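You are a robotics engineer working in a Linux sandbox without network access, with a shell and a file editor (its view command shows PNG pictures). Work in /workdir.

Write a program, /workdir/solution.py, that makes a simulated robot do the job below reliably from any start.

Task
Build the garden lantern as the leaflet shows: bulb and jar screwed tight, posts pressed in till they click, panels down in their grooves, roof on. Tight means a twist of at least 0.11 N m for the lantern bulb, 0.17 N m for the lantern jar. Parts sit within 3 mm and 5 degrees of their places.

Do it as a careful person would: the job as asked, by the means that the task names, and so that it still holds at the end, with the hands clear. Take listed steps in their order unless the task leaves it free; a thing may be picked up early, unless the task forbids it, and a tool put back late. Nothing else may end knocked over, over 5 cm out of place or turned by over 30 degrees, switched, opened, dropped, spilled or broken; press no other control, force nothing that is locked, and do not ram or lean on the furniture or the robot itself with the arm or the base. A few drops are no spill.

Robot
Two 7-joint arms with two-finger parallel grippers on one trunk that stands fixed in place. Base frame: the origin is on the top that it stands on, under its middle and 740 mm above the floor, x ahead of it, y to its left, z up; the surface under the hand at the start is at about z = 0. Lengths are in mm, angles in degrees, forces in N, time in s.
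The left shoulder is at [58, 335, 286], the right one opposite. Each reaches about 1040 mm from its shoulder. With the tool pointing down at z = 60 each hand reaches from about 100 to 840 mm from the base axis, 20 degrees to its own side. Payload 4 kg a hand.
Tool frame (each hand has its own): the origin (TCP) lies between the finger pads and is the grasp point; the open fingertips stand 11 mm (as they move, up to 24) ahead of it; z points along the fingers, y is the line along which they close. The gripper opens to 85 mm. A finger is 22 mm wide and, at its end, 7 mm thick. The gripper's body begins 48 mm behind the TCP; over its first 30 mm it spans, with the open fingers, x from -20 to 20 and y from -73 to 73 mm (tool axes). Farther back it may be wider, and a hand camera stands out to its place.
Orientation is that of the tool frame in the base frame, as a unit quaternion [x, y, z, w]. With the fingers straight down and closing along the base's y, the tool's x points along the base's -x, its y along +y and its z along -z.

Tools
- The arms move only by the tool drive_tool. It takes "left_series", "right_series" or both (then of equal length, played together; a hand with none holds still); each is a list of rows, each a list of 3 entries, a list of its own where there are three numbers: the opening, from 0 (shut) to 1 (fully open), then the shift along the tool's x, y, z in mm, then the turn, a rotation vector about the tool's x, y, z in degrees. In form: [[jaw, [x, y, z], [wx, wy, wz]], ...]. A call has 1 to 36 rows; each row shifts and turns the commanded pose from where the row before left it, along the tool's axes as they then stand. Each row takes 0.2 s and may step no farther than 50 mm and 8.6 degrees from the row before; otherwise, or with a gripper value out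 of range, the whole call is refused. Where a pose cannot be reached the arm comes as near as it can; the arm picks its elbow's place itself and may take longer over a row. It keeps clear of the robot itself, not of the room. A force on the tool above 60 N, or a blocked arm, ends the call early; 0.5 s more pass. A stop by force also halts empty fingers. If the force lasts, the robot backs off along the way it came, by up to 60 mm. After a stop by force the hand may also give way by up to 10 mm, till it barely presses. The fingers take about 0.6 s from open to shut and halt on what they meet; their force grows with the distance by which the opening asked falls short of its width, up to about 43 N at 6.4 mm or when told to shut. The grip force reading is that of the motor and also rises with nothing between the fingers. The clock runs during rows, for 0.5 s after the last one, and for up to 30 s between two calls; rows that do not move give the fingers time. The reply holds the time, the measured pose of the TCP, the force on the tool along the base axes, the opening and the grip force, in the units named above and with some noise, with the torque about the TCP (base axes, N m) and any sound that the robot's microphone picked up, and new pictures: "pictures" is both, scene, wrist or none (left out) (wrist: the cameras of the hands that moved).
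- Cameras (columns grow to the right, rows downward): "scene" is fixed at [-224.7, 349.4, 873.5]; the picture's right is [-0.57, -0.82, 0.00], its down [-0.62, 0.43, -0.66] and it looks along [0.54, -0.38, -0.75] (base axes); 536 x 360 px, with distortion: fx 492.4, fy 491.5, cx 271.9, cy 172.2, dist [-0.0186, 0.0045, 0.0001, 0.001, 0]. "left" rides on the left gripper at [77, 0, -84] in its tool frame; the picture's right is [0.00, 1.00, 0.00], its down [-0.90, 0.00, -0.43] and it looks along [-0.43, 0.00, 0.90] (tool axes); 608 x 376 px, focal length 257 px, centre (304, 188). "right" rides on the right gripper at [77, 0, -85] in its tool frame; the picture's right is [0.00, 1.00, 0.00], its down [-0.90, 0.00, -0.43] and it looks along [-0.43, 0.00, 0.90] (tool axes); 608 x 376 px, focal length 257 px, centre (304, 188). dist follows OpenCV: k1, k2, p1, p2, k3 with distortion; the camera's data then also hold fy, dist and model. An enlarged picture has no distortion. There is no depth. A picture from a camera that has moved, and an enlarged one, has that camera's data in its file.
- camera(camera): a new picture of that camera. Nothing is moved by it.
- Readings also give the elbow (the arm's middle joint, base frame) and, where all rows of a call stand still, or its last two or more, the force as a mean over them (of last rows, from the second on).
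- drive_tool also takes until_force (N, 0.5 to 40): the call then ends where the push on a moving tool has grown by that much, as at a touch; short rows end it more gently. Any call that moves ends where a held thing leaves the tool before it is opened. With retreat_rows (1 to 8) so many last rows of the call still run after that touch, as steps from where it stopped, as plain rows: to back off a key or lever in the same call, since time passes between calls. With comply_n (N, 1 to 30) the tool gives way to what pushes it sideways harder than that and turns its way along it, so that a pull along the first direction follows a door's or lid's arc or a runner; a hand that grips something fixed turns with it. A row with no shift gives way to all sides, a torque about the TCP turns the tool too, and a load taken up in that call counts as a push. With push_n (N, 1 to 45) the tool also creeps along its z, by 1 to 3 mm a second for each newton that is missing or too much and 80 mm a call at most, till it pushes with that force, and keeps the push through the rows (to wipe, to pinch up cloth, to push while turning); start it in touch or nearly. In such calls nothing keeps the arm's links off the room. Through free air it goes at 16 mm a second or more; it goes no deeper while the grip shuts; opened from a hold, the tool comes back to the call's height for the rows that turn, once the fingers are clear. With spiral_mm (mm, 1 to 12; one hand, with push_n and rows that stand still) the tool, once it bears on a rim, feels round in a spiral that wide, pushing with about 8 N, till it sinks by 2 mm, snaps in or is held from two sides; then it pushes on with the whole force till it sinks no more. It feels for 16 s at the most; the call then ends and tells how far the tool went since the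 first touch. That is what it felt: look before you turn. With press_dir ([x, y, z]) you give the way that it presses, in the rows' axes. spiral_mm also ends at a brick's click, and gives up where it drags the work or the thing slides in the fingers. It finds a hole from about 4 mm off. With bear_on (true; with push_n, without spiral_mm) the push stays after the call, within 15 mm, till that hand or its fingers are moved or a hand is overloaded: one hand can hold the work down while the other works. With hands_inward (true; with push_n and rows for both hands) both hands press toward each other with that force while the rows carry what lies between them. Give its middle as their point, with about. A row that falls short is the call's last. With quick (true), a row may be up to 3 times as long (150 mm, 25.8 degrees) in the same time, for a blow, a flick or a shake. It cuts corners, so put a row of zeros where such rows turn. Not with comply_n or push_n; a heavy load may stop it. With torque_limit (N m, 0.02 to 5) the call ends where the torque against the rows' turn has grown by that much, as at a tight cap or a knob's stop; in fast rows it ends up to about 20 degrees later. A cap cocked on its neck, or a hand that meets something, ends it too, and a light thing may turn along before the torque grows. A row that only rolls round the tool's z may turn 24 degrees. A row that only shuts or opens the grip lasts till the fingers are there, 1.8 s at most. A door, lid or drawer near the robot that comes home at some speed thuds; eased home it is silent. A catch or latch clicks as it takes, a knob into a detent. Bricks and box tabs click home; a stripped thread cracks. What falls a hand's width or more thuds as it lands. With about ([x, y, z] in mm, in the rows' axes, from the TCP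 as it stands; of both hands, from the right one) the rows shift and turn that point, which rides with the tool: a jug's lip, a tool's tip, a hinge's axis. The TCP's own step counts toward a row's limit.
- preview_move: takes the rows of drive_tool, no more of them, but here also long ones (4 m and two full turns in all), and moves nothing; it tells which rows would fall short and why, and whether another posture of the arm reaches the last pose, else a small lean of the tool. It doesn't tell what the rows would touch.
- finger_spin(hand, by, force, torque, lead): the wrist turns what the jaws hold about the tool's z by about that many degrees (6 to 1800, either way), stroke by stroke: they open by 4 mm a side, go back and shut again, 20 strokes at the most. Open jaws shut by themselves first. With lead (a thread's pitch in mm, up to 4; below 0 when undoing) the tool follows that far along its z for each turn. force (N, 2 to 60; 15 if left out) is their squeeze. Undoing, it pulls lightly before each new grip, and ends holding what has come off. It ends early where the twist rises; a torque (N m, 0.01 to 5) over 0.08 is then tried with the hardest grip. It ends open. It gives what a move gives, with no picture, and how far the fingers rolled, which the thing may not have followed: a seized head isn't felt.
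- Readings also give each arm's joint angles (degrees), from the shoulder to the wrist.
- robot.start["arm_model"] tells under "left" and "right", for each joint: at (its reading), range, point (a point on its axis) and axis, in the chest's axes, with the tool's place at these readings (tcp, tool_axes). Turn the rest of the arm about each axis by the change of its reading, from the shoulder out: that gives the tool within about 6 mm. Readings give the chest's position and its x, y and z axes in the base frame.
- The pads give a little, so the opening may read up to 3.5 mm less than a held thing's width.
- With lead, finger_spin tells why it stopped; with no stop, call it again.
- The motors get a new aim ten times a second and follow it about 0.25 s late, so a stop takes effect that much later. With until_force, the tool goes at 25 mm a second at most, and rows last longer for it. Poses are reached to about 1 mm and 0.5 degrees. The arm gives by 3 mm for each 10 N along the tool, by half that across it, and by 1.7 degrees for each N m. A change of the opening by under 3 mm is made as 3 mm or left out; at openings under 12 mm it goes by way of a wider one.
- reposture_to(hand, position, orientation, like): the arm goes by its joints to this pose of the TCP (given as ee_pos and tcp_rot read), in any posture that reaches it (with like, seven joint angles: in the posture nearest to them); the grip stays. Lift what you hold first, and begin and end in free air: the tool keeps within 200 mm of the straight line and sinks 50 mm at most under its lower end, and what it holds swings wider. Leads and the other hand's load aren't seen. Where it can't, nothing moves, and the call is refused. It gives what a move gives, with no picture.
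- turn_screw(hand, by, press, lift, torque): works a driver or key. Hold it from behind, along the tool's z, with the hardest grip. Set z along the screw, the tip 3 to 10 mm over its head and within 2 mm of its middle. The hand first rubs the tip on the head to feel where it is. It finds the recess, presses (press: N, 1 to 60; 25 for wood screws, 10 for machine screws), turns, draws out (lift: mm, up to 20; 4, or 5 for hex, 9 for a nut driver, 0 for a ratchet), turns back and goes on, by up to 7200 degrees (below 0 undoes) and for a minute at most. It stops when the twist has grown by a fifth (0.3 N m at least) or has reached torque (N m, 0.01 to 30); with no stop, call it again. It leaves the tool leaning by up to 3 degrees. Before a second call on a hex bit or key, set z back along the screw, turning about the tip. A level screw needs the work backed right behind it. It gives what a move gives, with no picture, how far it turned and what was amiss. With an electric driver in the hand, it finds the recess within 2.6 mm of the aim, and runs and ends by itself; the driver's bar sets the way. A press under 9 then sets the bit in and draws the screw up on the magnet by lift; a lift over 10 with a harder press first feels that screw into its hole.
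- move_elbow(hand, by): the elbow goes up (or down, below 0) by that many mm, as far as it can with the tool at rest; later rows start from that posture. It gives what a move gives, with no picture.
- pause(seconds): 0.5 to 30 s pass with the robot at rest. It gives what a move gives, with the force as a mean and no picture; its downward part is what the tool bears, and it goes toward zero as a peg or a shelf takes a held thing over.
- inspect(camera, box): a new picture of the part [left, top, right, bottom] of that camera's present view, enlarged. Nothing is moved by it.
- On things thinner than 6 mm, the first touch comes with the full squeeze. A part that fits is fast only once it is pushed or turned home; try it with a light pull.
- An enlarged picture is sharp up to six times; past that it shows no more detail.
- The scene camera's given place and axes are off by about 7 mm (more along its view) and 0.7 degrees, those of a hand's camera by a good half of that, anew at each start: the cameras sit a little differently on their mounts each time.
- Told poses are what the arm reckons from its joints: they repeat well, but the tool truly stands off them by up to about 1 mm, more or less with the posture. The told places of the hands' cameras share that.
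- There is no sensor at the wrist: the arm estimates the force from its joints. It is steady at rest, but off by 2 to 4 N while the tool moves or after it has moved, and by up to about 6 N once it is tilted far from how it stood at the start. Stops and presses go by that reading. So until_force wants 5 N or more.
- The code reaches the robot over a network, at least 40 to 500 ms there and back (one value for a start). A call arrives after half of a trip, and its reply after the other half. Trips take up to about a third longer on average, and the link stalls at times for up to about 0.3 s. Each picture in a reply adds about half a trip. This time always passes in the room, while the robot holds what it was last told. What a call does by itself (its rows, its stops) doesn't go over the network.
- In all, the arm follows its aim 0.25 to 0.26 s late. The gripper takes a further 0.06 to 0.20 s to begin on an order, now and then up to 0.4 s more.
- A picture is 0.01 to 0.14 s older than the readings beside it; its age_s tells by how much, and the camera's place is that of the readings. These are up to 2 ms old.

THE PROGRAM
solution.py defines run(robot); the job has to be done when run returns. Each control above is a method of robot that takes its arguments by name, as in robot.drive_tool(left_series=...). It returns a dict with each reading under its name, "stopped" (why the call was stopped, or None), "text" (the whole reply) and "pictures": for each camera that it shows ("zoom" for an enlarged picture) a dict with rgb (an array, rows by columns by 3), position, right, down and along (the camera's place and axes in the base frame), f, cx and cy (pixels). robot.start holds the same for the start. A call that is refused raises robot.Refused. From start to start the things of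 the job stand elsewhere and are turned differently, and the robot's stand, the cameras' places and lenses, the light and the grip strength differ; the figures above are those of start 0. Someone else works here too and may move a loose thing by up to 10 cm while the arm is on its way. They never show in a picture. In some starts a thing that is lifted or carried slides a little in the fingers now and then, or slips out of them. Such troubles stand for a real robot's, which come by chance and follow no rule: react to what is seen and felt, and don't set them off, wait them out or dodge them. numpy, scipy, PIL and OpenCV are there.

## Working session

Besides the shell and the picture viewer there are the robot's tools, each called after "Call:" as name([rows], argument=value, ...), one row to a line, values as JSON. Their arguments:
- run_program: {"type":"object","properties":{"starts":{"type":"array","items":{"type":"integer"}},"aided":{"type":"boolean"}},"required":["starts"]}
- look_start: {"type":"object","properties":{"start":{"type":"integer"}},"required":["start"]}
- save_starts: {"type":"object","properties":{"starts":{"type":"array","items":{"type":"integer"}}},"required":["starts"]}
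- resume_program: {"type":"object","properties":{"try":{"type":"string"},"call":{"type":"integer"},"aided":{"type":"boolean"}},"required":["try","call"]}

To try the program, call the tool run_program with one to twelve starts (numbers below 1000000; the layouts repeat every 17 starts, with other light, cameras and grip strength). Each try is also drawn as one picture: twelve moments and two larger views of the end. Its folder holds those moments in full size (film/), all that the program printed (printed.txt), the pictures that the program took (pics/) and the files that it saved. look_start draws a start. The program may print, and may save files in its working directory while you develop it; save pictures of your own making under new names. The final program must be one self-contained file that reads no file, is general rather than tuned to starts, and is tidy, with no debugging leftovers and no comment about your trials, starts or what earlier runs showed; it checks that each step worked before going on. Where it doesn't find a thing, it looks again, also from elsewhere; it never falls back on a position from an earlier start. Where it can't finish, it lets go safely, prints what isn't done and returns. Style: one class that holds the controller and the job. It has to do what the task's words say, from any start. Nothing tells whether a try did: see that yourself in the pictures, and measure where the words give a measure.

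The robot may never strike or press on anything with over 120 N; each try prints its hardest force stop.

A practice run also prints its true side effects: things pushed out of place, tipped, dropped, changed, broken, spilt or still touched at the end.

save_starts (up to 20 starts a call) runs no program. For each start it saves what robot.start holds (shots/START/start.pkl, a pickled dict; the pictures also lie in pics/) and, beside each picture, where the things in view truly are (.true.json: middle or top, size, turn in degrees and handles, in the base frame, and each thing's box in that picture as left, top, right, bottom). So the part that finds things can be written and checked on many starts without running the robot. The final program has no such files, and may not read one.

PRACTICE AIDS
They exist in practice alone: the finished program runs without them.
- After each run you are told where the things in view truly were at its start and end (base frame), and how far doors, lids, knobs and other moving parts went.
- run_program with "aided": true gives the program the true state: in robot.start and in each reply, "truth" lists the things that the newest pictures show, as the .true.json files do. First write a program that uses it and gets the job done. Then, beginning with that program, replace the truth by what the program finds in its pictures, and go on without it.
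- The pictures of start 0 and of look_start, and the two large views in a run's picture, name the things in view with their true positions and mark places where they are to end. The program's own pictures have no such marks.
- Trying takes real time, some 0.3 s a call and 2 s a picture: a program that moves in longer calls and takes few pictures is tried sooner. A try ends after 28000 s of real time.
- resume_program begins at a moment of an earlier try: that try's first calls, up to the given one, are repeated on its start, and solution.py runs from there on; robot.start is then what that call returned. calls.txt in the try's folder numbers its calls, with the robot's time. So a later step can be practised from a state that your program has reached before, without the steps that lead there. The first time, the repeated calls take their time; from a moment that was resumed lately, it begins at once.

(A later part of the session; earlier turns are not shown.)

```bash
cd /workdir && ls && wc -l src/*.py && cat build.sh ed.py && cat src/a_head.py src/b_shapes.py src/c_arm.py
```

```text
__pycache__
build.sh
cal0.pkl
cal0.py
cal8.pkl
dbg.py
dv.py
e1.py
e10.py
e11.py
e2.py
e3.py
e4.py
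e5.py
e6.py
e7.py
e8.py
e9.py
ed.py
exlib.py
kin0.py
lg.sh
meas.py
mock.py
mockjob.py
mont.py
off.py
p1.py
p2.py
p3.py
p4.py
pc.py
pics
pv.py
runs
shots
show_truth.py
sm.py
solution.py
src
src_018
src_035
start0
t1.py
t10.py
t11.py
t12.py
t13.py
t14.py
t15.py
t2.py
t3.py
t4.py
t5.py
t6.py
t7.py
t8.py
t9.py
v
   91 src/a_head.py
  132 src/b_shapes.py
  312 src/c_arm.py
  208 src/d_vision.py
  139 src/e_find.py
  146 src/f_look.py
  204 src/g_grasp.py
  215 src/h_job.py
    4 src/z_run.py
 1451 total
#!/bin/bash
# usage: build.sh tail.py  -> solution.py with debugging lines kept
cd /workdir; cat src/[a-y]_*.py "$@" > solution.py; python -m py_compile solution.py
def sub(f,a,b):
    f='/workdir/src/'+f+'.py'; s=open(f).read(); assert s.count(a)==1,(f,a,s.count(a)); open(f,'w').write(s.replace(a,b))
def cut(f,a,z,b):
    """replace from a up to (not including) z"""
    f='/workdir/src/'+f+'.py'; s=open(f).read(); assert s.count(a)==1,(f,a,s.count(a)); i=s.index(a); j=s.index(z,i) if z else len(s); open(f,'w').write(s[:i]+b+s[j:])
"""Builds the garden lantern with two arms. Lengths in mm, angles in degrees, poses as 4 x 4 matrices."""
from contextlib import suppress
from types import SimpleNamespace as Record

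import cv2
import numpy as np
from scipy import ndimage
from scipy.optimize import least_squares
from scipy.spatial import ConvexHull
from scipy.spatial.transform import Rotation

HANDS = ("left", "right")
OTHER = {"left": "right", "right": "left"}
SIDE = {"left": 1, "right": -1}
X, Y, Z = np.eye(3)
FULL_OPEN = 85.0


def shift(x=0.0, y=0.0, z=0.0):
    pose = np.eye(4)
    pose[:3, 3] = x, y, z
    return pose


def turn(axis, degrees):
    pose = np.eye(4)
    pose[:3, :3] = Rotation.from_rotvec(np.multiply(axis, degrees), degrees=True).as_matrix()
    return pose


def unit(v):
    return v / np.maximum(np.linalg.norm(v, axis=-1, keepdims=True), 1e-9)


def frame(origin, z, x):
    """The pose at origin with this z axis and its x axis as near to x as can be."""
    pose = shift(*origin)
    pose[:3, 2] = unit(np.asarray(z, float))
    pose[:3, 1] = unit(np.cross(pose[:3, 2], x))
    pose[:3, 0] = np.cross(pose[:3, 1], pose[:3, 2])
    return pose


def inverse(pose):
    return np.linalg.inv(pose)


def apply(pose, points):
    """Points moved by a pose, or by each of a batch of poses."""
    origin = pose[:, None, :3, 3] if pose.ndim == 3 else pose[:3, 3]
    return np.asarray(points, float) @ np.swapaxes(pose[..., :3, :3], -1, -2) + origin


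def rotvec(pose):
    return Rotation.from_matrix(pose[..., :3, :3]).as_rotvec(degrees=True)


def gap(a, b):
    """Distance and angle between two poses."""
    return np.linalg.norm(a[:3, 3] - b[:3, 3]), np.linalg.norm(rotvec(inverse(a) @ b))


def between(a, b, step, angle):
    """Evenly spaced poses on the straight way from a (left out) to b."""
    far, turned = gap(a, b)
    count = int(max(1, np.ceil(far / step), np.ceil(turned / angle)))
    spin = rotvec(inverse(a) @ b)
    return [shift(*(b[:3, 3] - a[:3, 3]) * s) @ a @ turn(spin, s) for s in np.arange(1, count + 1) / count]


def grid(*axes):
    return np.stack(np.meshgrid(*axes, indexing="ij"), -1).reshape(-1, len(axes)).astype(float)


def apart(a, a_radii, b, b_radii):
    """The least distance between two sets of balls, or between those of two batches."""
    squares = (a ** 2).sum(-1)[..., None] + (b ** 2).sum(-1)[..., None, :] - 2 * a @ np.swapaxes(b, -1, -2)
    return (np.sqrt(np.abs(squares)) - np.reshape(a_radii, (-1, 1)) - b_radii).min((-2, -1))


def either_way(limit):
    """Angles up to a limit, the smallest first."""
    return sorted(range(-limit, limit + 1, 12), key=abs)


def cheapest_first(options):
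    return sorted(options, key=lambda option: option[0])


DOWN = turn(Y, 180)
CAMERA = frame([77, 0, -85], Z, Y) @ turn(X, -25.5)  # a hand's camera in its tool frame, as designed

# How the colour changes outward across a thing's edge; ANY stands for any change.
DARK, WHITE, COLOURLESS, ANY = (1 / 3, 1 / 3, 1 / 3), (0, 0, -1), (0.8, 0, -1), (0, 0, 0)


def solid(points, tone=ANY):
    """A convex piece of a thing. One without a tone is not looked for in pictures."""
    points = np.asarray(points, float)
    low, high = points.min(0), points.max(0)
    planes = np.vstack([ConvexHull(points).equations, np.c_[np.eye(3), -high], np.c_[-np.eye(3), low]])
    return Record(points=points, planes=np.unique(planes.round(4), axis=0), low=low, high=high, tone=tone)


def square(side, z):
    return np.array([[1, 1, 0], [-1, 1, 0], [-1, -1, 0], [1, -1, 0]]) * side / 2 + Z * z


def circle(diameter, z, count=24):
    angles = np.linspace(0, 2 * np.pi, count, endpoint=False)
    return np.c_[np.cos(angles), np.sin(angles), 0 * angles] * diameter / 2 + Z * z


def stack(section, *levels, tone=ANY):
    """A convex piece through squares or circles given as (size, z)."""
    return solid(np.vstack([section(*level) for level in levels]), tone)


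def shape(*solids, marks=(), balls=()):
    """A thing: convex pieces, further outlines on it as (polygon, tone), and balls that cover it."""
    points = np.vstack([piece.points for piece in solids])
    return Record(solids=solids, marks=marks, balls=np.array(balls, float), points=points,
                  low=points.min(0), high=points.max(0))


BOARD_TOP, DECK, COLLAR_TOP, SOCKET_TOP = 9.0, 46.0, 58.5, 78.5
HOLES = square(90, DECK)
PANEL_FACE = [(x * a, y, z * b) for a, b in ((40.6, 53.5), (38.3, 56)) for x, y, z in grid([-1, 1], [-1.5, 1.5], [-1, 1])]

# Parts have their origin in their middle and z upward as they stand in the lantern; the rest stand on their origin.
SHAPES = {
    "plinth": shape(stack(square, (132, 0), (132, 27), tone=None), stack(square, (120, 27), (120, DECK), tone=None),
                    stack(circle, (52, DECK), (52, COLLAR_TOP), tone=None),
                    stack(circle, (27, DECK), (27, SOCKET_TOP), tone=None),
                    marks=[(square(120, DECK), ANY), (circle(26.6, SOCKET_TOP), WHITE)]
                    + [(square(10.4, 0) + hole, DARK) for hole in HOLES]),
    "bulb": shape(stack(circle, (16.6, -11), (28, 0.7), (31.3, 6.6), (31.3, 16.5), (29, 22), (22.2, 26.9), (12.3, 30),
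                        (2, 31.2), tone=COLOURLESS),
                  stack(circle, (5.1, -31.5), (12.8, -27), (12.8, -11)),
                  balls=[[0, 0, 15, 16], [0, 0, 3, 16], [0, 0, -14, 8], [0, 0, -24, 7]]),
    "jar": shape(stack(circle, (43.5, -32.5), (50.4, -25.8), (50.4, 44.3), (48.6, 46.4), (44.4, 47.3)),
                 stack(circle, (41.7, -47.3), (43.5, -44.3), (43.5, -32.5)), balls=grid([0], [0], [-27, -9, 9, 27], [29])),
    "post": shape(stack(square, (16, -48.5), (16, 63), (13, 66.5), tone=DARK),
                  stack(square, (10, -66.5), (10, -48.5), tone=DARK),
                  balls=grid([0], [0], np.linspace(-57, 57, 9), [12])),
    "panel": shape(solid(PANEL_FACE), balls=grid([-35, -12, 12, 35], [0], [-50, -25, 0, 25, 50], [8])),
    "roof": shape(stack(square, (136, -24.7), (136, -21.7), (20, 9), tone=DARK),
                  stack(square, (112.5, -35.7), (112.5, -24.7), tone=DARK),
                  stack(circle, (20, 9), (20, 31.7), tone=DARK), stack(circle, (27.5, 31.7), (27.5, 35.7), tone=DARK),
                  balls=grid([-55, -18, 18, 55], [-55, -18, 18, 55], [-22], [18])),
    "board": shape(solid(grid([-140, 140], [-110, 110], [0, BOARD_TOP]))),
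    "racks": shape(*[solid(grid([x - 11, x + 11], [-5, 95], [BOARD_TOP, 31])) for x in (-90, -30, 30, 90)],
                   solid(np.vstack([circle(29, BOARD_TOP), circle(29, 25)]) - [70, 70, 0])),
    "stands": shape(*[solid(grid([-108, -82], [y - 13, y + 13], [BOARD_TOP, 28])) for y in (-81, -27, 27, 81)]),
    "leaflet": shape(solid([(x, y, z) for x, z in ((-96.5, 0), (54, 265), (96.5, 0)) for y in (-210, 210)], WHITE)),
    "mast": shape(stack(circle, (88, 0), (88, 85)), solid(grid([-125, 73], [-27, 27], [75, 105])),
                  solid(np.vstack([circle(60, 100), circle(60, 900) - 170 * X]))),
    "foot": shape(stack(circle, (100, 0), (100, 100))),
    "unseen": shape(solid(grid([100, 800], [-700, 700], [0, 150])), solid(grid([560, 800], [-700, 700], [0, 270]))),
    "wall": shape(solid(grid([125, 300], [-1500, 1500], [0, 2000])), solid(grid([-1500, 300], [680, 900], [0, 2000]))),
}

LYING = turn(Y, -90)  # the thing's x points up
FLAT = turn(X, 90)  # the thing's y points up


def resting(cue, cut, height, band, spread, posture=np.eye(4), turns=360):
    """A way for a thing to rest: the cue that shows it, the height at which its section is looked for, the height of
    its origin, the width of free space round it, how exact a find is, and the turn after which it looks the same."""
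    return Record(cue=cue, cut=cut, pose=shift(z=height) @ posture, band=band, spread=spread, turns=turns)


RESTS = {
    "plinth": [resting("foreign", 44, 0, 14, [4, 4, 1, 0.2, 0.2, 3], turns=90)],
    "leaflet": [resting("foreign", 4, 0, 20, [8, 8, 1, 0.2, 0.2, 1.5])],
    "board": [resting("board", 8, 0, 16, [5, 5, 0.5, 0.1, 0.1, 2], turns=180)],
    "roof": [resting("dark", 19, 44.5, 12, [4, 4, 2, 4, 4, 3], turns=90)],
    "post": [resting("dark", 134, 76.5, 10, [3, 3, 1, 0.7, 0.7, 15], turns=90),
             resting("dark", 12, 12, 8, [5, 3, 5, 3, 3, 5], LYING)],
    "panel": [resting("pale", 119, 65, 8, [4, 2, 1, 0.7, 0.7, 3], turns=180),
              resting("pale", 78, 41, 8, [4, 3, 4, 1, 3, 7], LYING, 180),
              resting("pale", 9, 9, 10, [4, 7, 4, 7, 3, 7], FLAT, 180)],
    "bulb": [resting("white", 20, 20, 8, [5, 3, 4, 8, 8, 0.01], LYING)],
    "jar": [resting("glass", 30, 30, 10, [5, 3, 4, 5, 2, 0.01], LYING),
            resting("glass", 97, 52, 10, [3, 3, 5, 1, 1, 0.01], turns=1)],
}

# How a part is held. From its top: its width there, how far the fingertips reach down it, the step between rolls, and
# how far the hand may rake in the pads' plane. Lying: the places along it, each with its width there and how far the
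# fingertips pass its middle, and how far the hand may lean either way.
GRIPS = {
    "bulb": Record(width=31.2, depth=32, roll=30, rake=0, lean=36, sides=((8, 31.2, 11), (6, 31.2, 7), (-25, 12.8, 8))),
    "jar": Record(width=51.6, depth=28, roll=30, rake=0, lean=24, sides=((0, 51.6, 17), (-12, 51.6, 14), (6, 51.6, 13))),
    "post": Record(width=16, depth=34, roll=90, rake=24, lean=0, sides=((0, 16, 5.5), (-20, 16, 5.5), (15, 16, 5.5))),
    "panel": Record(width=3, depth=48, roll=180, rake=36, lean=0, sides=((0, 81.2, -0.5), (-20, 81.2, -0.5))),
    "roof": Record(width=27.5, depth=19, roll=30, rake=12, lean=0, sides=()),
}
LEAST_SCORE = {"plinth": 0.45, "bulb": 0.32, "jar": 0.5, "post": 0.58, "panel": 0.66, "roof": 0.5}  # of a fit that counts
COUNTS = {"roof": 1, "post": 4, "panel": 4, "bulb": 1, "jar": 1}
SLOTS = {"racks": ("panel", [shift(x, 45, 65) @ turn(Z, 90) for x in (-90, -30, 30, 90)]),
         "stands": ("post", [shift(-95, y, 76.5) for y in (-81, -27, 27, 81)])}


# How a part goes in. Heights above its seat: where it is measured, where it meets the lantern, where it comes to rest.
# Then the step between turns that look alike, the twist that tightens it (N m) and the push on its top (N).
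FITTINGS = {
    "bulb": Record(hover=35, entry=19, rest=6, step=45, twist=0.25, push=6),
    "jar": Record(hover=90, entry=10, rest=4, step=45, twist=0.35, push=6),
    "post": Record(hover=55, entry=18, rest=3, step=90, twist=None, push=45),
    "panel": Record(hover=160, entry=115, rest=0, step=180, twist=None, push=10),
    "roof": Record(hover=35, entry=11, rest=0, step=90, twist=None, push=12),
}

# The leaflet's order, with each part's seat on the plinth.
STEPS = ([("bulb", shift(z=91)), ("jar", shift(z=96.5))] + [("post", shift(*hole + 48.5 * Z)) for hole in HOLES]
         + [("panel", turn(Z, yaw) @ shift(0, 45, 102)) for yaw in range(0, 360, 90)] + [("roof", shift(z=185.7))])


def lantern(count):
    """The plinth's shape with the parts of so many steps on it; of those, the dark ones show well."""
    pieces = [solid(apply(seat, piece.points), DARK if piece.tone == DARK else None)
              for kind, seat in STEPS[:count] for piece in SHAPES[kind].solids]
    return shape(*SHAPES["plinth"].solids, *pieces, marks=SHAPES["plinth"].marks)


class LanternBuilder:
    def __init__(self, robot):
        self.robot = robot
        self.start = robot.start
        self.now = dict(robot.start)
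        self.opening = {hand: FULL_OPEN for hand in HANDS}
        self.held = {hand: None for hand in HANDS}
        self.mount = {hand: CAMERA for hand in HANDS}
        self.offset = {hand: np.zeros(3) for hand in HANDS}  # from a hand's told places to the common ones
        self.level = {hand: 0.0 for hand in HANDS}  # how much too high a hand feels the plinth's deck
        self.aim = {hand: self.pose(hand) for hand in HANDS}
        self.shapes = dict(SHAPES)  # the plinth's shape grows by each part that is built in
        self.things = []
        self.plinth = None
        self.done = 0  # steps
        self.survey = []
        self.misses = []  # finds that a close look did not bear out
        self.clicks = 0  # heard in this step
        self.has_hovered = False  # whether this step's part has been over its seat
        self.random = np.random.default_rng(0)

    # ---------------------------------------------------------------- readings

    def call(self, control, **arguments):
        reply = getattr(self.robot, control)(**arguments)
        self.now.update(reply)
        self.clicks += any(sound in reply["text"].partition("heard:")[2] for sound in ("snap", "click"))
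        if 'heard' in reply['text'] or reply['stopped'] and 'as was asked' not in reply['stopped']: brief(self, arguments.get('hand', 'left' if 'left_series' in arguments else 'right'), '  !' + control)  #DBG
        for hand, thing in self.held.items():
            if thing and self.width(hand) < thing.width / 2:
                self.held[hand] = None
                self.forget(thing)
                raise RuntimeError(f"the {thing.kind} has left the {hand} hand")
        return reply

    def pose(self, hand):
        pose = shift(*self.offset[hand] + self.now[hand + "_ee_pos"])
        pose[:3, :3] = Rotation.from_quat(self.now[hand + "_tcp_rot"]).as_matrix()
        return pose

    def joints(self, hand):
        return np.array(self.now[hand + "_joint angles"], float)

    def width(self, hand):
        return float(self.now[hand + "_grip_width"])

    def force(self, hand):
        return np.array(self.now[hand + "_contact_force"], float)

    # ---------------------------------------------------------------- arm model

    def forward(self, hand, postures):
        """Tool poses, joint places and joint axes for a batch of postures."""
        model = self.start["arm_model"][hand]
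        chest = shift(*self.offset[hand] + self.start["chest position"])
        chain = np.tile(chest, (len(postures), 1, 1))
        angles = np.radians(postures - model["at"])
        points, axes = [], []
        for point, axis, angle in zip(np.array(model["point"]), unit(np.array(model["axis"])), angles.T):
            points.append(chain[:, :3, :3] @ point + chain[:, :3, 3])
            axes.append(chain[:, :3, :3] @ axis)
            twist = np.zeros((4, 4))
            twist[:3, :3] = np.cross(np.eye(3), axis)
            twist[:3, 3] = -twist[:3, :3] @ point
            angle = angle[:, None, None]
            chain = chain @ (np.eye(4) + np.sin(angle) * twist + (1 - np.cos(angle)) * (twist @ twist))
        tool = frame(model["tcp"], model["tool_axes"][2], model["tool_axes"][0])
        return chain @ tool, np.stack(points, 1), np.stack(axes, 1)

    def step_toward(self, hand, postures, goal, damping=1e-5):
        """One least-motion step toward a tool pose, as the controller takes it, and the error before it."""
        tool, points, axes = self.forward(hand, postures)
        jacobian = np.concatenate([np.cross(axes, tool[:, None, :3, 3] - points) / 1000, axes], 2)
        error = np.hstack([(goal[:3, 3] - tool[:, :3, 3]) / 1000,
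                           np.radians(rotvec(goal[:3, :3] @ tool[:, :3, :3].transpose(0, 2, 1)))])
        square = jacobian.transpose(0, 2, 1) @ jacobian + damping * np.eye(6)
        change = np.degrees(jacobian @ np.linalg.solve(square, error[..., None]))[..., 0]
        change /= np.maximum(1, np.abs(change).max(1, keepdims=True) / 30)
        return postures + change, np.linalg.norm(error, axis=1)

    def limits(self, hand):
        return np.array(self.start["arm_model"][hand]["range"], float).T

    def within_reach(self, hand, poses):
        """Whether these tool poses keep the wrist neither too near to the shoulder nor too far from it."""
        tool, points, _ = self.forward(hand, self.joints(hand)[None])
        wrist = apply(inverse(tool[0]), points[0, 5])
        return all(268 < np.linalg.norm(apply(pose, wrist) - points[0, 1]) < 725 for pose in poses)

    def postures_for(self, hand, goal, count=120):
        """Postures that put the tool at a pose."""
        low, high = self.limits(hand)
        postures = self.random.uniform(low + 20, high - 20, (count, 7))
        postures[:, 1] *= 0.6
        postures[:count // 3] = self.joints(hand) + self.random.normal(0, 25, (count // 3, 7))
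        for damping in [1e-2] * 12 + [1e-4] * 12:
            postures, error = self.step_toward(hand, postures, goal, damping)
            postures = np.clip((postures + 180) % 360 - 180, low + 4, high - 4)
        return postures[error < 1e-3]

    def follow(self, hand, postures, poses):
        """How postures go on along straight moves through poses: the tracks and their room to the joint ends."""
        low, high = self.limits(hand)
        track, room = [postures], np.full(len(postures), np.inf)
        for a, b in zip(poses, poses[1:]):
            for pose in between(a, b, 20, 6):
                for _ in range(2):
                    postures, error = self.step_toward(hand, postures, pose)
                room[(error > 0.015) | (np.abs(postures - track[-1]).max(1) > 16)] = -1
                track.append(postures)
        track = np.array(track)
        return track, np.minimum(room, np.minimum(track - low, high - track).min((0, 2)))

    # ---------------------------------------------------------------- clearance

    @staticmethod
    def fingertip(width):
        """How far the fingertips stand ahead of the TCP at an opening."""
        return np.sqrt(57.15 ** 2 - (width / 2 - 5) ** 2) - 32.7

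    def hand_balls(self, width):
        """The hand as balls (x, y, z, radius) in the tool frame."""
        half, tip = width / 2, self.fingertip(width)
        outer = np.linspace([half + 23, tip - 53], [57 + width / 10, -65 - width * 0.29], 5)
        inner = np.linspace([half + 8, tip - 49], [13, -80], 5)
        finger = np.vstack([grid([-7.5, 0, 7.5], [half + 3.5], tip - np.array([3, 10, 18, 26, 34]), [4]),
                            grid([-3, 3], [half + 8], tip - np.array([10, 19, 28, 37]), [5]),
                            [[x, y, z, 8] for x in (-10, 10) for y, z in np.vstack([outer, inner])],
                            [[0, 12, -65, 17], [0, 26, -84, 18], [56, 28, -151, 21]]])
        body = [[0, 0, -125, 43], [0, 0, -160, 42], [0, 0, -195, 41], [-42, 0, -95, 19], [-42, 0, -112, 19],
                [81, 0, -99, 20], [55, 0, -116, 12], [56, 0, -151, 21]]
        return np.vstack([finger, finger * [1, -1, 1, 1], body])

    def load_balls(self, hand):
        thing = self.held[hand]
        if thing is None:
            return np.zeros((0, 4))
        balls = self.shapes[thing.kind].balls
        return np.column_stack([apply(thing.in_hand, balls[:, :3]), balls[:, 3]])

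    @staticmethod
    def arm_balls(tool, points):
        """Centres of balls of 50 mm radius along column (4), upper arm (7), forearm (6) and wrist (2)."""
        foot = points[:, 0] * [1, 1, 0]
        flange = tool[:, :3, 3] - 230 * tool[:, :3, 2]
        corners = [foot, points[:, 1], points[:, 3], points[:, 5], flange]
        return np.concatenate([np.linspace(a, b, count + 1, axis=1)[:, 1:]
                               for a, b, count in zip(corners, corners[1:], (4, 7, 6, 2))], 1)

    def distance(self, points, skip=(), table=True):
        """Distance from points to the nearest thing that stands in the room."""
        nearest = points[..., 2].copy() if table else np.full(points.shape[:-1], np.inf)
        for thing in self.things:
            if any(thing is other for other in (*skip, *self.held.values())):
                continue
            form = self.shapes[thing.kind]
            local = apply(inverse(thing.pose), points)
            near = ((local > form.low - 120) & (local < form.high + 120)).all(-1)
            for piece in form.solids:
                depth = (local[near] @ piece.planes[:, :3].T + piece.planes[:, 3]).max(1)
                nearest[near] = np.minimum(nearest[near], depth)
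        return nearest

    def hand_clearance(self, poses, balls, skip=()):
        return (self.distance(apply(np.asarray(poses), balls[:, :3]), skip) - balls[:, 3]).min(1)

    def clearance(self, hand, postures, at_work=False):
        """Room round an arm: to the things, to the other arm and to itself.

        At work, its hand may come close to the things and to a hand that holds one.
        """
        other = OTHER[hand]
        tool, points, _ = self.forward(other, self.joints(other)[None])
        theirs = np.vstack([self.hand_balls(self.width(other)), self.load_balls(other)])
        centres = np.vstack([self.arm_balls(tool, points)[0], apply(tool[0], theirs[:, :3])])
        radii = np.r_[np.full(4, 50), np.full(15, 62), theirs[:, 3]]
        tool, points, _ = self.forward(hand, postures)
        arm = self.arm_balls(tool, points)
        mine = np.vstack([self.hand_balls(self.width(hand)), self.load_balls(hand)])
        placed = apply(tool, mine[:, :3])
        room = [self.distance(arm[:, 4:]).min(1) - 50, apart(arm[:, 4:], 50, centres, radii),
                apart(placed, mine[:, 3], arm[:, :10], 55)]
        if not at_work:
            room.append(self.hand_clearance(tool, mine))
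        if not (at_work and self.held[other]):
            room.append(apart(placed, mine[:, 3], centres, radii))
        return np.min(room, 0)

    # ---------------------------------------------------------------- moves

    def rate_postures(self, hand, postures, poses):
        """The cost of beginning straight moves through poses in each posture; infinite where they fail."""
        track, room = self.follow(hand, postures, poses)
        cost = np.full(len(postures), np.inf)
        usable = np.flatnonzero(room > 3)
        if len(usable):
            track = track[np.unique(np.linspace(0, len(track) - 1, 5).astype(int))][:, usable]
            free = self.clearance(hand, track.reshape(-1, 7), at_work=len(poses) > 1).reshape(len(track), -1).min(0)
            elbow = self.forward(hand, track[-1])[1][:, 3]
            cost[usable] = (np.where(free > 12, 0, np.inf) + 2 * np.maximum(0, 60 - free)
                            + 6 * np.maximum(0, 20 - room[usable])
                            + 0.4 * np.maximum(0, 300 - SIDE[hand] * elbow[:, 1])
                            + 0.4 * np.maximum(0, 500 - elbow[:, 2]))
        return cost

    def choose_postures(self, hand, poses):
        """Postures for poses[0] from which straight moves lead through the others, best first, with their costs."""
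        postures = self.postures_for(hand, poses[0])
        if not len(postures):
            return postures, np.zeros(0)
        cost = self.rate_postures(hand, postures, poses) + 0.3 * np.linalg.norm(postures - self.joints(hand), axis=1)
        order = np.argsort(cost)[:np.isfinite(cost).sum()]
        return postures[order], cost[order]

    def route(self, hand, goal):
        """Corners of a clear way in joint space to a posture, or None."""
        start = self.joints(hand)
        ends = self.clearance(hand, np.array([start, goal])) - 3

        def clear(a, b):
            way = np.linspace(a, b, int(np.abs(b - a).max() / 3) + 2)
            need = np.minimum(ends[0] + 0.3 * np.abs(way - start).max(1), ends[1] + 0.3 * np.abs(way - goal).max(1))
            need = np.minimum(need, 30)
            return all((self.clearance(hand, way[part]) >= need[part]).all() for part in (np.s_[::5], np.s_[:]))

        if clear(start, goal):
            return [goal]
        low, high = self.limits(hand)
        spread = np.linspace(8, 60, 300)[:, None] * self.random.normal(size=(300, 7))
        vias = np.clip(start + (goal - start) * self.random.uniform(0, 1, (300, 1)) + spread, low + 8, high - 8)
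        trees = [[start]], [[goal]]
        for via in vias[self.clearance(hand, vias) > 45][:100]:
            links = []
            for tree in trees:
                nearest = sorted(tree, key=lambda way: np.linalg.norm(way[-1] - via) + 30 * len(way))[:3]
                links.append(next((way for way in nearest if clear(way[-1], via)), None))
                tree += [links[-1] + [via]] if links[-1] else []
            if all(links):
                return links[0][1:] + [via] + links[1][::-1]
        return None

    def travel(self, hand, *poses):
        """Goes through free air to poses[0], in a posture fit for straight moves through the rest, if it can."""
        postures, costs = self.choose_postures(hand, poses)
        track, room = self.follow(hand, self.joints(hand)[None], [self.aim[hand], poses[0]])
        if room[0] > 3 and self.rate_postures(hand, track[-1], poses)[0] < min(costs, default=1e3) + 40:
            free = self.clearance(hand, track[:, 0])
            if free.min() >= min(25, free[0] - 2, free[-1] - 2):
                self.line(hand, poses[0])
                if gap(self.pose(hand), poses[0])[0] < 5:
                    return True
        for goal in postures[:6]:
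            corners = self.route(hand, goal)
            if corners and all(self.swing(hand, corner) for corner in corners):
                return not self.line(hand, poses[0])
        return False

    def swing(self, hand, goal):
        """Moves by the joints to a posture; tells whether it got there."""
        start = self.joints(hand)
        way = np.linspace(start, goal, int(np.abs(goal - start).max() / 50) + 2)[1:]
        for posture, pose in zip(way, self.forward(hand, way)[0]):
            try:
                self.call("reposture_to", hand=hand, position=(pose[:3, 3] - self.offset[hand]).tolist(),
                          orientation=Rotation.from_matrix(pose[:3, :3]).as_quat().tolist(), like=posture.tolist())
            except self.robot.Refused:
                return False
            self.aim[hand] = pose
            if self.now["stopped"] or np.abs(self.joints(hand) - posture).max() > 25:
                self.aim[hand] = self.pose(hand)
                return False
        return True

    def rows(self, hand, poses, step, angle):
        rows, last = [], self.aim[hand]
        for goal in poses:
            for pose in between(last, goal, step, angle):
                change = inverse(last) @ pose
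                rows.append([self.opening[hand] / FULL_OPEN, change[:3, 3].tolist(), rotvec(change).tolist()])
                last = pose
        return rows

    def line(self, hand, *poses, step=35.0, angle=7.0, rest=2, **options):
        """Straight moves through poses, then rows at rest; returns why the move was stopped, or None."""
        rows = self.rows(hand, poses + poses[-1:] * rest, step, angle)
        for first in range(0, len(rows), 36):
            self.call("drive_tool", **{hand + "_series": rows[first:first + 36]}, **options)
            if self.now["stopped"]:
                break
        far, turned = gap(self.pose(hand), poses[-1])
        on_course = not self.now["stopped"] and not {"push_n", "comply_n"} & set(options) and far < 15 and turned < 4
        self.aim[hand] = poses[-1] if on_course else self.pose(hand)
        return self.now["stopped"]

    def settle(self, hand, pose):
        """Moves gently to a pose near by and makes up for what the arm falls short."""
        for _ in range(2):
            self.line(hand, pose, step=8, angle=3)
            self.aim[hand] = self.pose(hand)

    def rise(self, hand, height, **options):
        return self.line(hand, shift(z=height) @ self.aim[hand], **options)

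    def push_down(self, hand, force, **options):
        self.line(hand, self.aim[hand], rest=12, push_n=force, press_dir=(-self.aim[hand][2, :3]).tolist(), **options)

    def grip(self, hand, opening):
        self.opening[hand] = float(np.clip(opening, 0, FULL_OPEN))
        self.line(hand, self.aim[hand], rest=1)
        return self.width(hand)
```

```bash
cd /workdir && cat src/g_grasp.py
```

```text
    # ---------------------------------------------------------------- taking a part

    @staticmethod
    def is_upright(thing):
        return thing.pose[2, 2] > 0.85

    def spread_of(self, thing):
        return np.array(RESTS[thing.kind][0 if self.is_upright(thing) != (thing.kind == "jar") else -1].spread, float)

    def top_grips(self, thing):
        """Costs, widths and tool poses, in the part's frame, that hold it from its top."""
        grip = GRIPS[thing.kind]
        return [(8 * abs(rake), grip.width, shift(z=SHAPES[thing.kind].high[2] - grip.depth / 2) @ turn(Z, roll) @ DOWN
                 @ turn(Y, rake) @ shift(z=grip.depth / 2 - self.fingertip(grip.width)))
                for rake in either_way(grip.rake) for roll in range(0, 360, grip.roll)]

    def side_grips(self, thing):
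        """Costs, widths and tool poses, in the part's frame, that take it as it lies."""
        grip = GRIPS[thing.kind]
        plumb = unit(-thing.pose[2, :3] * [1, 1, 0])
        down = plumb if grip.lean else max((X, -X, Y, -Y), key=lambda axis: axis @ plumb)
        holds, rakes = [(down, *side) for side in grip.sides], either_way(grip.lean)
        if thing.kind == "panel" and abs(plumb[0]) > 0.71:  # on its edge, so by its faces
            holds, rakes = [(down, along, grip.width, -10) for along in (-35, -20)], either_way(24)
        elif thing.kind == "panel":  # also by its edges with the hand plumb, down to the lower edge
            holds += [(plumb, along, np.abs(plumb) @ [grip.width, width, 0], past + abs(plumb[0]) * width / 2)
                      for along, width, past in grip.sides]
        return [(2 * abs(lean) + 1.5 * abs(rake) + 25 * number, width, turn(Z, lean) @ frame(Z * along, down, Z * way)
                 @ turn(Y, rake) @ shift(z=past - self.fingertip(width)))
                for number, (down, along, width, past) in enumerate(holds)
                for lean, rake, way in grid(either_way(grip.lean), rakes, (1, -1))]

    def takings(self, thing, grasp, width):
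        """Costs and tool poses, in the part's frame, that take it by its top from a hand that holds it by grasp."""
        theirs, mine = self.hand_balls(width + 8), self.hand_balls(GRIPS[thing.kind].width + 16)
        costs, _, poses = zip(*self.top_grips(thing))
        rooms = apart(apply(np.array(poses), mine[:, :3]), mine[:, 3], apply(grasp, theirs[:, :3]), theirs[:, 3])
        return [(cost + 25 * max(0, 10 - room), pose) for cost, pose, room in zip(costs, poses, rooms) if room > 3]

    def grasp_options(self, thing, moved=np.eye(4)):
        """Ways to take a part, after it is moved so: (cost, [pose before it, grasp, lifted], opening, width)."""
        options, upright = [], self.is_upright(thing)
        for cost, width, grasp in self.top_grips(thing) if upright else self.side_grips(thing):
            pose = moved @ thing.pose @ grasp
            poses = [pose @ shift(z=-22 - (GRIPS[thing.kind].depth if upright else 15 + min(width / 2, 26))),
                     pose, shift(z=140) @ pose]
            way = between(poses[0], pose, 12, 5) + between(pose, poses[2], 24, 5)
            shut, found = self.hand_clearance([pose], self.hand_balls(width), [thing])[0], []
            for spare in (16, 7) if shut > -1.5 and (upright or self.takings(thing, grasp, width)) else ():
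                opening = min(width + spare, FULL_OPEN)
                room = min(shut, *self.hand_clearance(way, self.hand_balls(opening), [thing]))
                if room > -1.5:
                    found.append((cost + 25 * max(0, 3 - room) + 2 * (16 - spare), poses, opening, width))
            options += cheapest_first(found)[:1]
        return options

    def hands_for(self, thing):
        """Both hands, first the one that takes a part more easily."""
        options = self.grasp_options(thing)
        costs = {hand: min((cost for cost, poses, *_ in options if self.within_reach(hand, poses)), default=1e4)
                 for hand in HANDS}
        return sorted(HANDS, key=lambda hand: costs[hand] - SIDE[hand] * thing.pose[1, 3] / 2)

    def measure(self, thing, views, spread):
        """Measures a loose part where it was last seen."""
        fit = self.fit_any_way(thing, thing.pose, views, spread)
        print('measure', thing.kind, P(fit.pose), round(fit.score, 2), 'moved', np.round(gap(fit.pose, thing.pose), 1), 'v', views[0].n)  #DBG
        if fit.score < LEAST_SCORE[thing.kind]:
            self.misses.append(Record(kind=thing.kind, pose=thing.pose))
            raise RuntimeError(f"the {thing.kind} is not where it was")
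        return fit.pose

    def shove(self, hand, thing):
        """Slides a lying part with shut fingers to where there is room to take it."""
        points, options = apply(thing.pose, SHAPES[thing.kind].points), []
        tip = thing.pose[:3, 3] - Z * 0.7 * GRIPS[thing.kind].sides[0][2]
        for bearing, far in grid(range(0, 360, 90), (30, 70, 110)):
            way = apply(turn(Z, bearing), unit(thing.pose[:3, 2] * [1, 1, 0]))
            room = self.distance(points + np.linspace(0, way * far, 12)[:, None], [thing], table=False)
            rubbing = max(0, (np.minimum(room[0], 0) - room).max())
            if rubbing > 4:
                continue
            behind = ((points - tip) @ way).min() - 13
            for cost, *_ in cheapest_first(self.grasp_options(thing, shift(*way * far)))[:1]:
                for side in (1, -1):
                    poses = [frame(tip + way * (behind + along) + Z * (self.fingertip(0) + up), -Z, np.cross(way, Z * side))
                             for along, up in ((-12, 70), (-12, 0), (far, 0), (far - 12, 0), (far - 12, 70))]
                    track = [pose for a, b in zip(poses, poses[1:]) for pose in between(a, b, 10, 5)]
                    if self.hand_clearance(track, self.hand_balls(0), [thing]).min() > -1:
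                        options.append((cost + far + 50 * rubbing, poses))
        poses = self.travel_to_best(hand, options)[1]
        self.grip(hand, 0)
        self.line(hand, *poses[1:], step=4, until_force=10)

    def drag_options(self, thing):
        """Ways to draw a lying panel, in two legs, to where a hand has room: (cost, [over it, on it, corner, end])."""
        points = apply(thing.pose, grid(range(-40, 41, 20), [0], range(-56, 57, 16)))
        points = np.vstack([points, points * [1, 1, 0] + 3 * Z])  # as it lies, and once it has slid down
        corners = np.cumsum(self.random.normal(size=(2, 600, 3)) * [70, 70, 0], 0)
        ways = np.concatenate([np.linspace(0, corners[0], 12), np.linspace(*corners, 12)])
        inside = np.array([self.distance(points + at[:, None], [thing], table=False) < 1 for at in ways]).sum(2)
        rubbing = np.maximum(0, np.diff(inside, axis=0)).sum(0)
        grasp = frame(thing.pose[:3, 3] * [1, 1, 0] + 40 * Z, -Z, thing.pose[:3, 2])
        room = self.hand_clearance([shift(*end) @ grasp for end in corners[1]], self.hand_balls(FULL_OPEN), [thing])
        costs = (60 * rubbing + 15 * np.maximum(0, 18 - room) + np.linalg.norm(np.diff(ways, axis=0), axis=2).sum(0) / 4
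                 + np.linalg.norm((grasp[:3, 3] + corners[1] - 330 * X) * [1, 0.4, 0], axis=1) / 2)
        free = self.distance(points + corners[:, :, None], [each for each in self.things if each.kind != "leaflet"], False)
        costs[free.min((0, 2)) < 0] = np.inf  # the leaflet must stay in its place
        normal, options = thing.pose[:3, 1] * np.sign(thing.pose[2, 1]), []
        for way in np.argsort(costs)[:min(12, np.isfinite(costs).sum())]:
            for across, along, tilt, roll in grid((0, -22, 22), (0, -30, 30), (0, 1), (0, 180)):
                up, spot = normal if tilt else Z, apply(thing.pose, [across, 0, along])
                pose = frame(spot + 10 * Z + up * self.fingertip(0), -up, grasp[:3, 0]) @ turn(Z, roll)
                poses = [shift(*move) @ pose for move in (50 * up, 0 * Z, *corners[:, way])]
                track = poses + [shift(*move) @ pose for move in ways[::3, way]]
                if self.hand_clearance(track, self.hand_balls(0), [thing]).min() > 3:
                    options.append((costs[way] + np.hypot(across, along) + 30 * tilt + 2 * spot[2], poses))
        return options

    def drag(self, hand, thing):
        """Draws a lying panel along under shut fingertips."""
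        poses = self.travel_to_best(hand, self.drag_options(thing))[1]
        self.grip(hand, 0)
        self.line(hand, shift(z=-20) @ poses[1], step=2, until_force=6)
        touch = self.aim[hand] @ inverse(poses[1])
        self.line(hand, touch @ poses[2], touch @ poses[3], step=4.5, until_force=20, push_n=8,
                  press_dir=(-self.aim[hand][2, :3]).tolist())

    def pick(self, hand, thing):
        """Takes a loose part and lifts it."""
        self.watch(OTHER[hand])
        self.locate_plinth(OTHER[hand])
        spread = self.spread_of(thing)
        views = [self.view_from(hand, thing, range(0, 360, 45), [slant], margin=25) for slant in (40, 5)]
        thing.pose = self.measure(thing, views, spread * 1.5)
        options = self.grasp_options(thing)
        if not options and not self.is_upright(thing):
            (self.drag if thing.kind == "panel" else self.shove)(hand, thing)
            raise RuntimeError(f"the {thing.kind} had to be slid clear")
        cost, poses, opening, width = self.travel_to_best(hand, options)
        change = self.measure(thing, [self.picture_of(hand, thing)], spread / 2) - thing.pose
        if np.linalg.norm(change[:2, 3]) > 5 or np.linalg.norm(change[:3, 2]) > 0.5:
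            raise RuntimeError(f"the {thing.kind} does not lie as it did")
        self.grip(hand, opening)
        self.settle(hand, poses[0] @ shift(z=10))
        if width > 60:  # a sheet's edges: the fingers go on down to what it lies on
            self.line(hand, poses[1] @ shift(z=10), step=2, until_force=6)
        else:
            self.line(hand, poses[1], step=4, until_force=10)
        short = (inverse(self.pose(hand)) @ poses[1])[2, 3]
        thing.width = 0 if short > 6 else self.grip(hand, 0)
        print('pick', hand, 'cost', int(cost), 'short', short.round(1), 'width', thing.width, self.joints(hand), self.now['clock'])  #DBG
        if abs(thing.width - width) > min(3, width / 2):
            self.grip(hand, opening)
            self.line(hand, poses[0], step=10)
            raise RuntimeError(f"the {thing.kind} was not gripped")
        thing.in_hand = inverse(self.pose(hand)) @ thing.pose
        self.held[hand] = thing
        self.line(hand, poses[2], step=10)

    def measure_held(self, hand):
        """Measures with both cameras how a part sits in a hand; the pads leave it free only in their plane."""
        thing = self.held[hand]
        thing.in_hand = frame(thing.in_hand[:3, 3] * [1, 0, 1], thing.in_hand[:3, 2] * [1, 0, 1], thing.in_hand[:3, 0])
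        pads = inverse(thing.in_hand) @ frame(Z * 10, thing.in_hand[:3, 2], np.cross(Y, thing.in_hand[:3, 2]))
        depth = GRIPS[thing.kind].depth
        views = [self.picture_of(each, thing, margin=0.8 * depth) for each in HANDS]
        fit = self.refit(thing, views, [[play, 0.2, play, 0.15, play, 0.5] for play in (2, 5, 12)], pads, range(0, depth, 10))
        change = inverse(self.place_of(thing) @ pads) @ fit.pose @ pads  #DBG
        print('held', thing.kind, 'change', change[:3, 3].round(1), rotvec(change).round(1), [round(fit.score, 2), 0], 'v', views[0].n)  #DBG
        if fit.score < LEAST_SCORE[thing.kind]:
            raise RuntimeError(f"the {thing.kind} is not seen clearly in the {hand} hand")
        thing.in_hand = inverse(self.pose(hand)) @ fit.pose

    def hand_over(self, giver):
        """Passes a part that was picked up lying to the other hand, which takes it from its top."""
        thing, taker = self.held[giver], OTHER[giver]
        grip, away = GRIPS[thing.kind], thing.in_hand[2, :3] * [1, 1, 0]
        balls, options = np.vstack([self.hand_balls(self.width(giver)), self.load_balls(giver)]), []
        for z, slope, swing in grid((230, 280, 330), (25, 35), (20, 30)):
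            top = (turn(Z, SIDE[giver] * swing) @ turn(X, SIDE[giver] * (90 - slope)))[:3, 2]
            pose = frame([330, SIDE[giver] * 60, z], top, -Z) @ inverse(thing.in_hand @ frame(0 * Z, Z, away))
            if self.hand_clearance([pose], balls)[0] > 50:
                options.append((z / 3, [pose]))
        self.travel_to_best(giver, options)
        self.grip(taker, FULL_OPEN)
        options = [(cost, [self.place_of(thing) @ grasp @ shift(z=z) for z in (-grip.depth - 45, 0)], grasp)
                   for cost, grasp in self.takings(thing, inverse(thing.in_hand), thing.width)]
        grasp = self.travel_to_best(taker, options, make_room=False)[2]
        self.measure_held(giver)
        goal = self.place_of(thing) @ grasp
        self.grip(taker, grip.width + 16)
        self.settle(taker, goal @ shift(z=-grip.depth - 10))
        self.line(taker, goal, step=4, until_force=10)
        if gap(self.pose(taker), goal)[0] > 6 or abs(self.grip(taker, 0) - grip.width) > min(3, grip.width / 2):
            self.grip(taker, grip.width + 16)
            self.line(taker, goal @ shift(z=-grip.depth - 45), step=15)
            raise RuntimeError(f"the {taker} hand did not get the {thing.kind}")
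        print('taken', self.width(taker), self.force(taker), self.force(giver), self.now['clock'])  #DBG
        thing.in_hand, thing.width = inverse(self.pose(taker)) @ self.place_of(thing), self.width(taker)
        self.held[giver], self.held[taker] = None, thing
        self.grip(giver, self.width(giver) + 16)
        self.line(giver, self.aim[giver] @ shift(z=-70), step=15)
```

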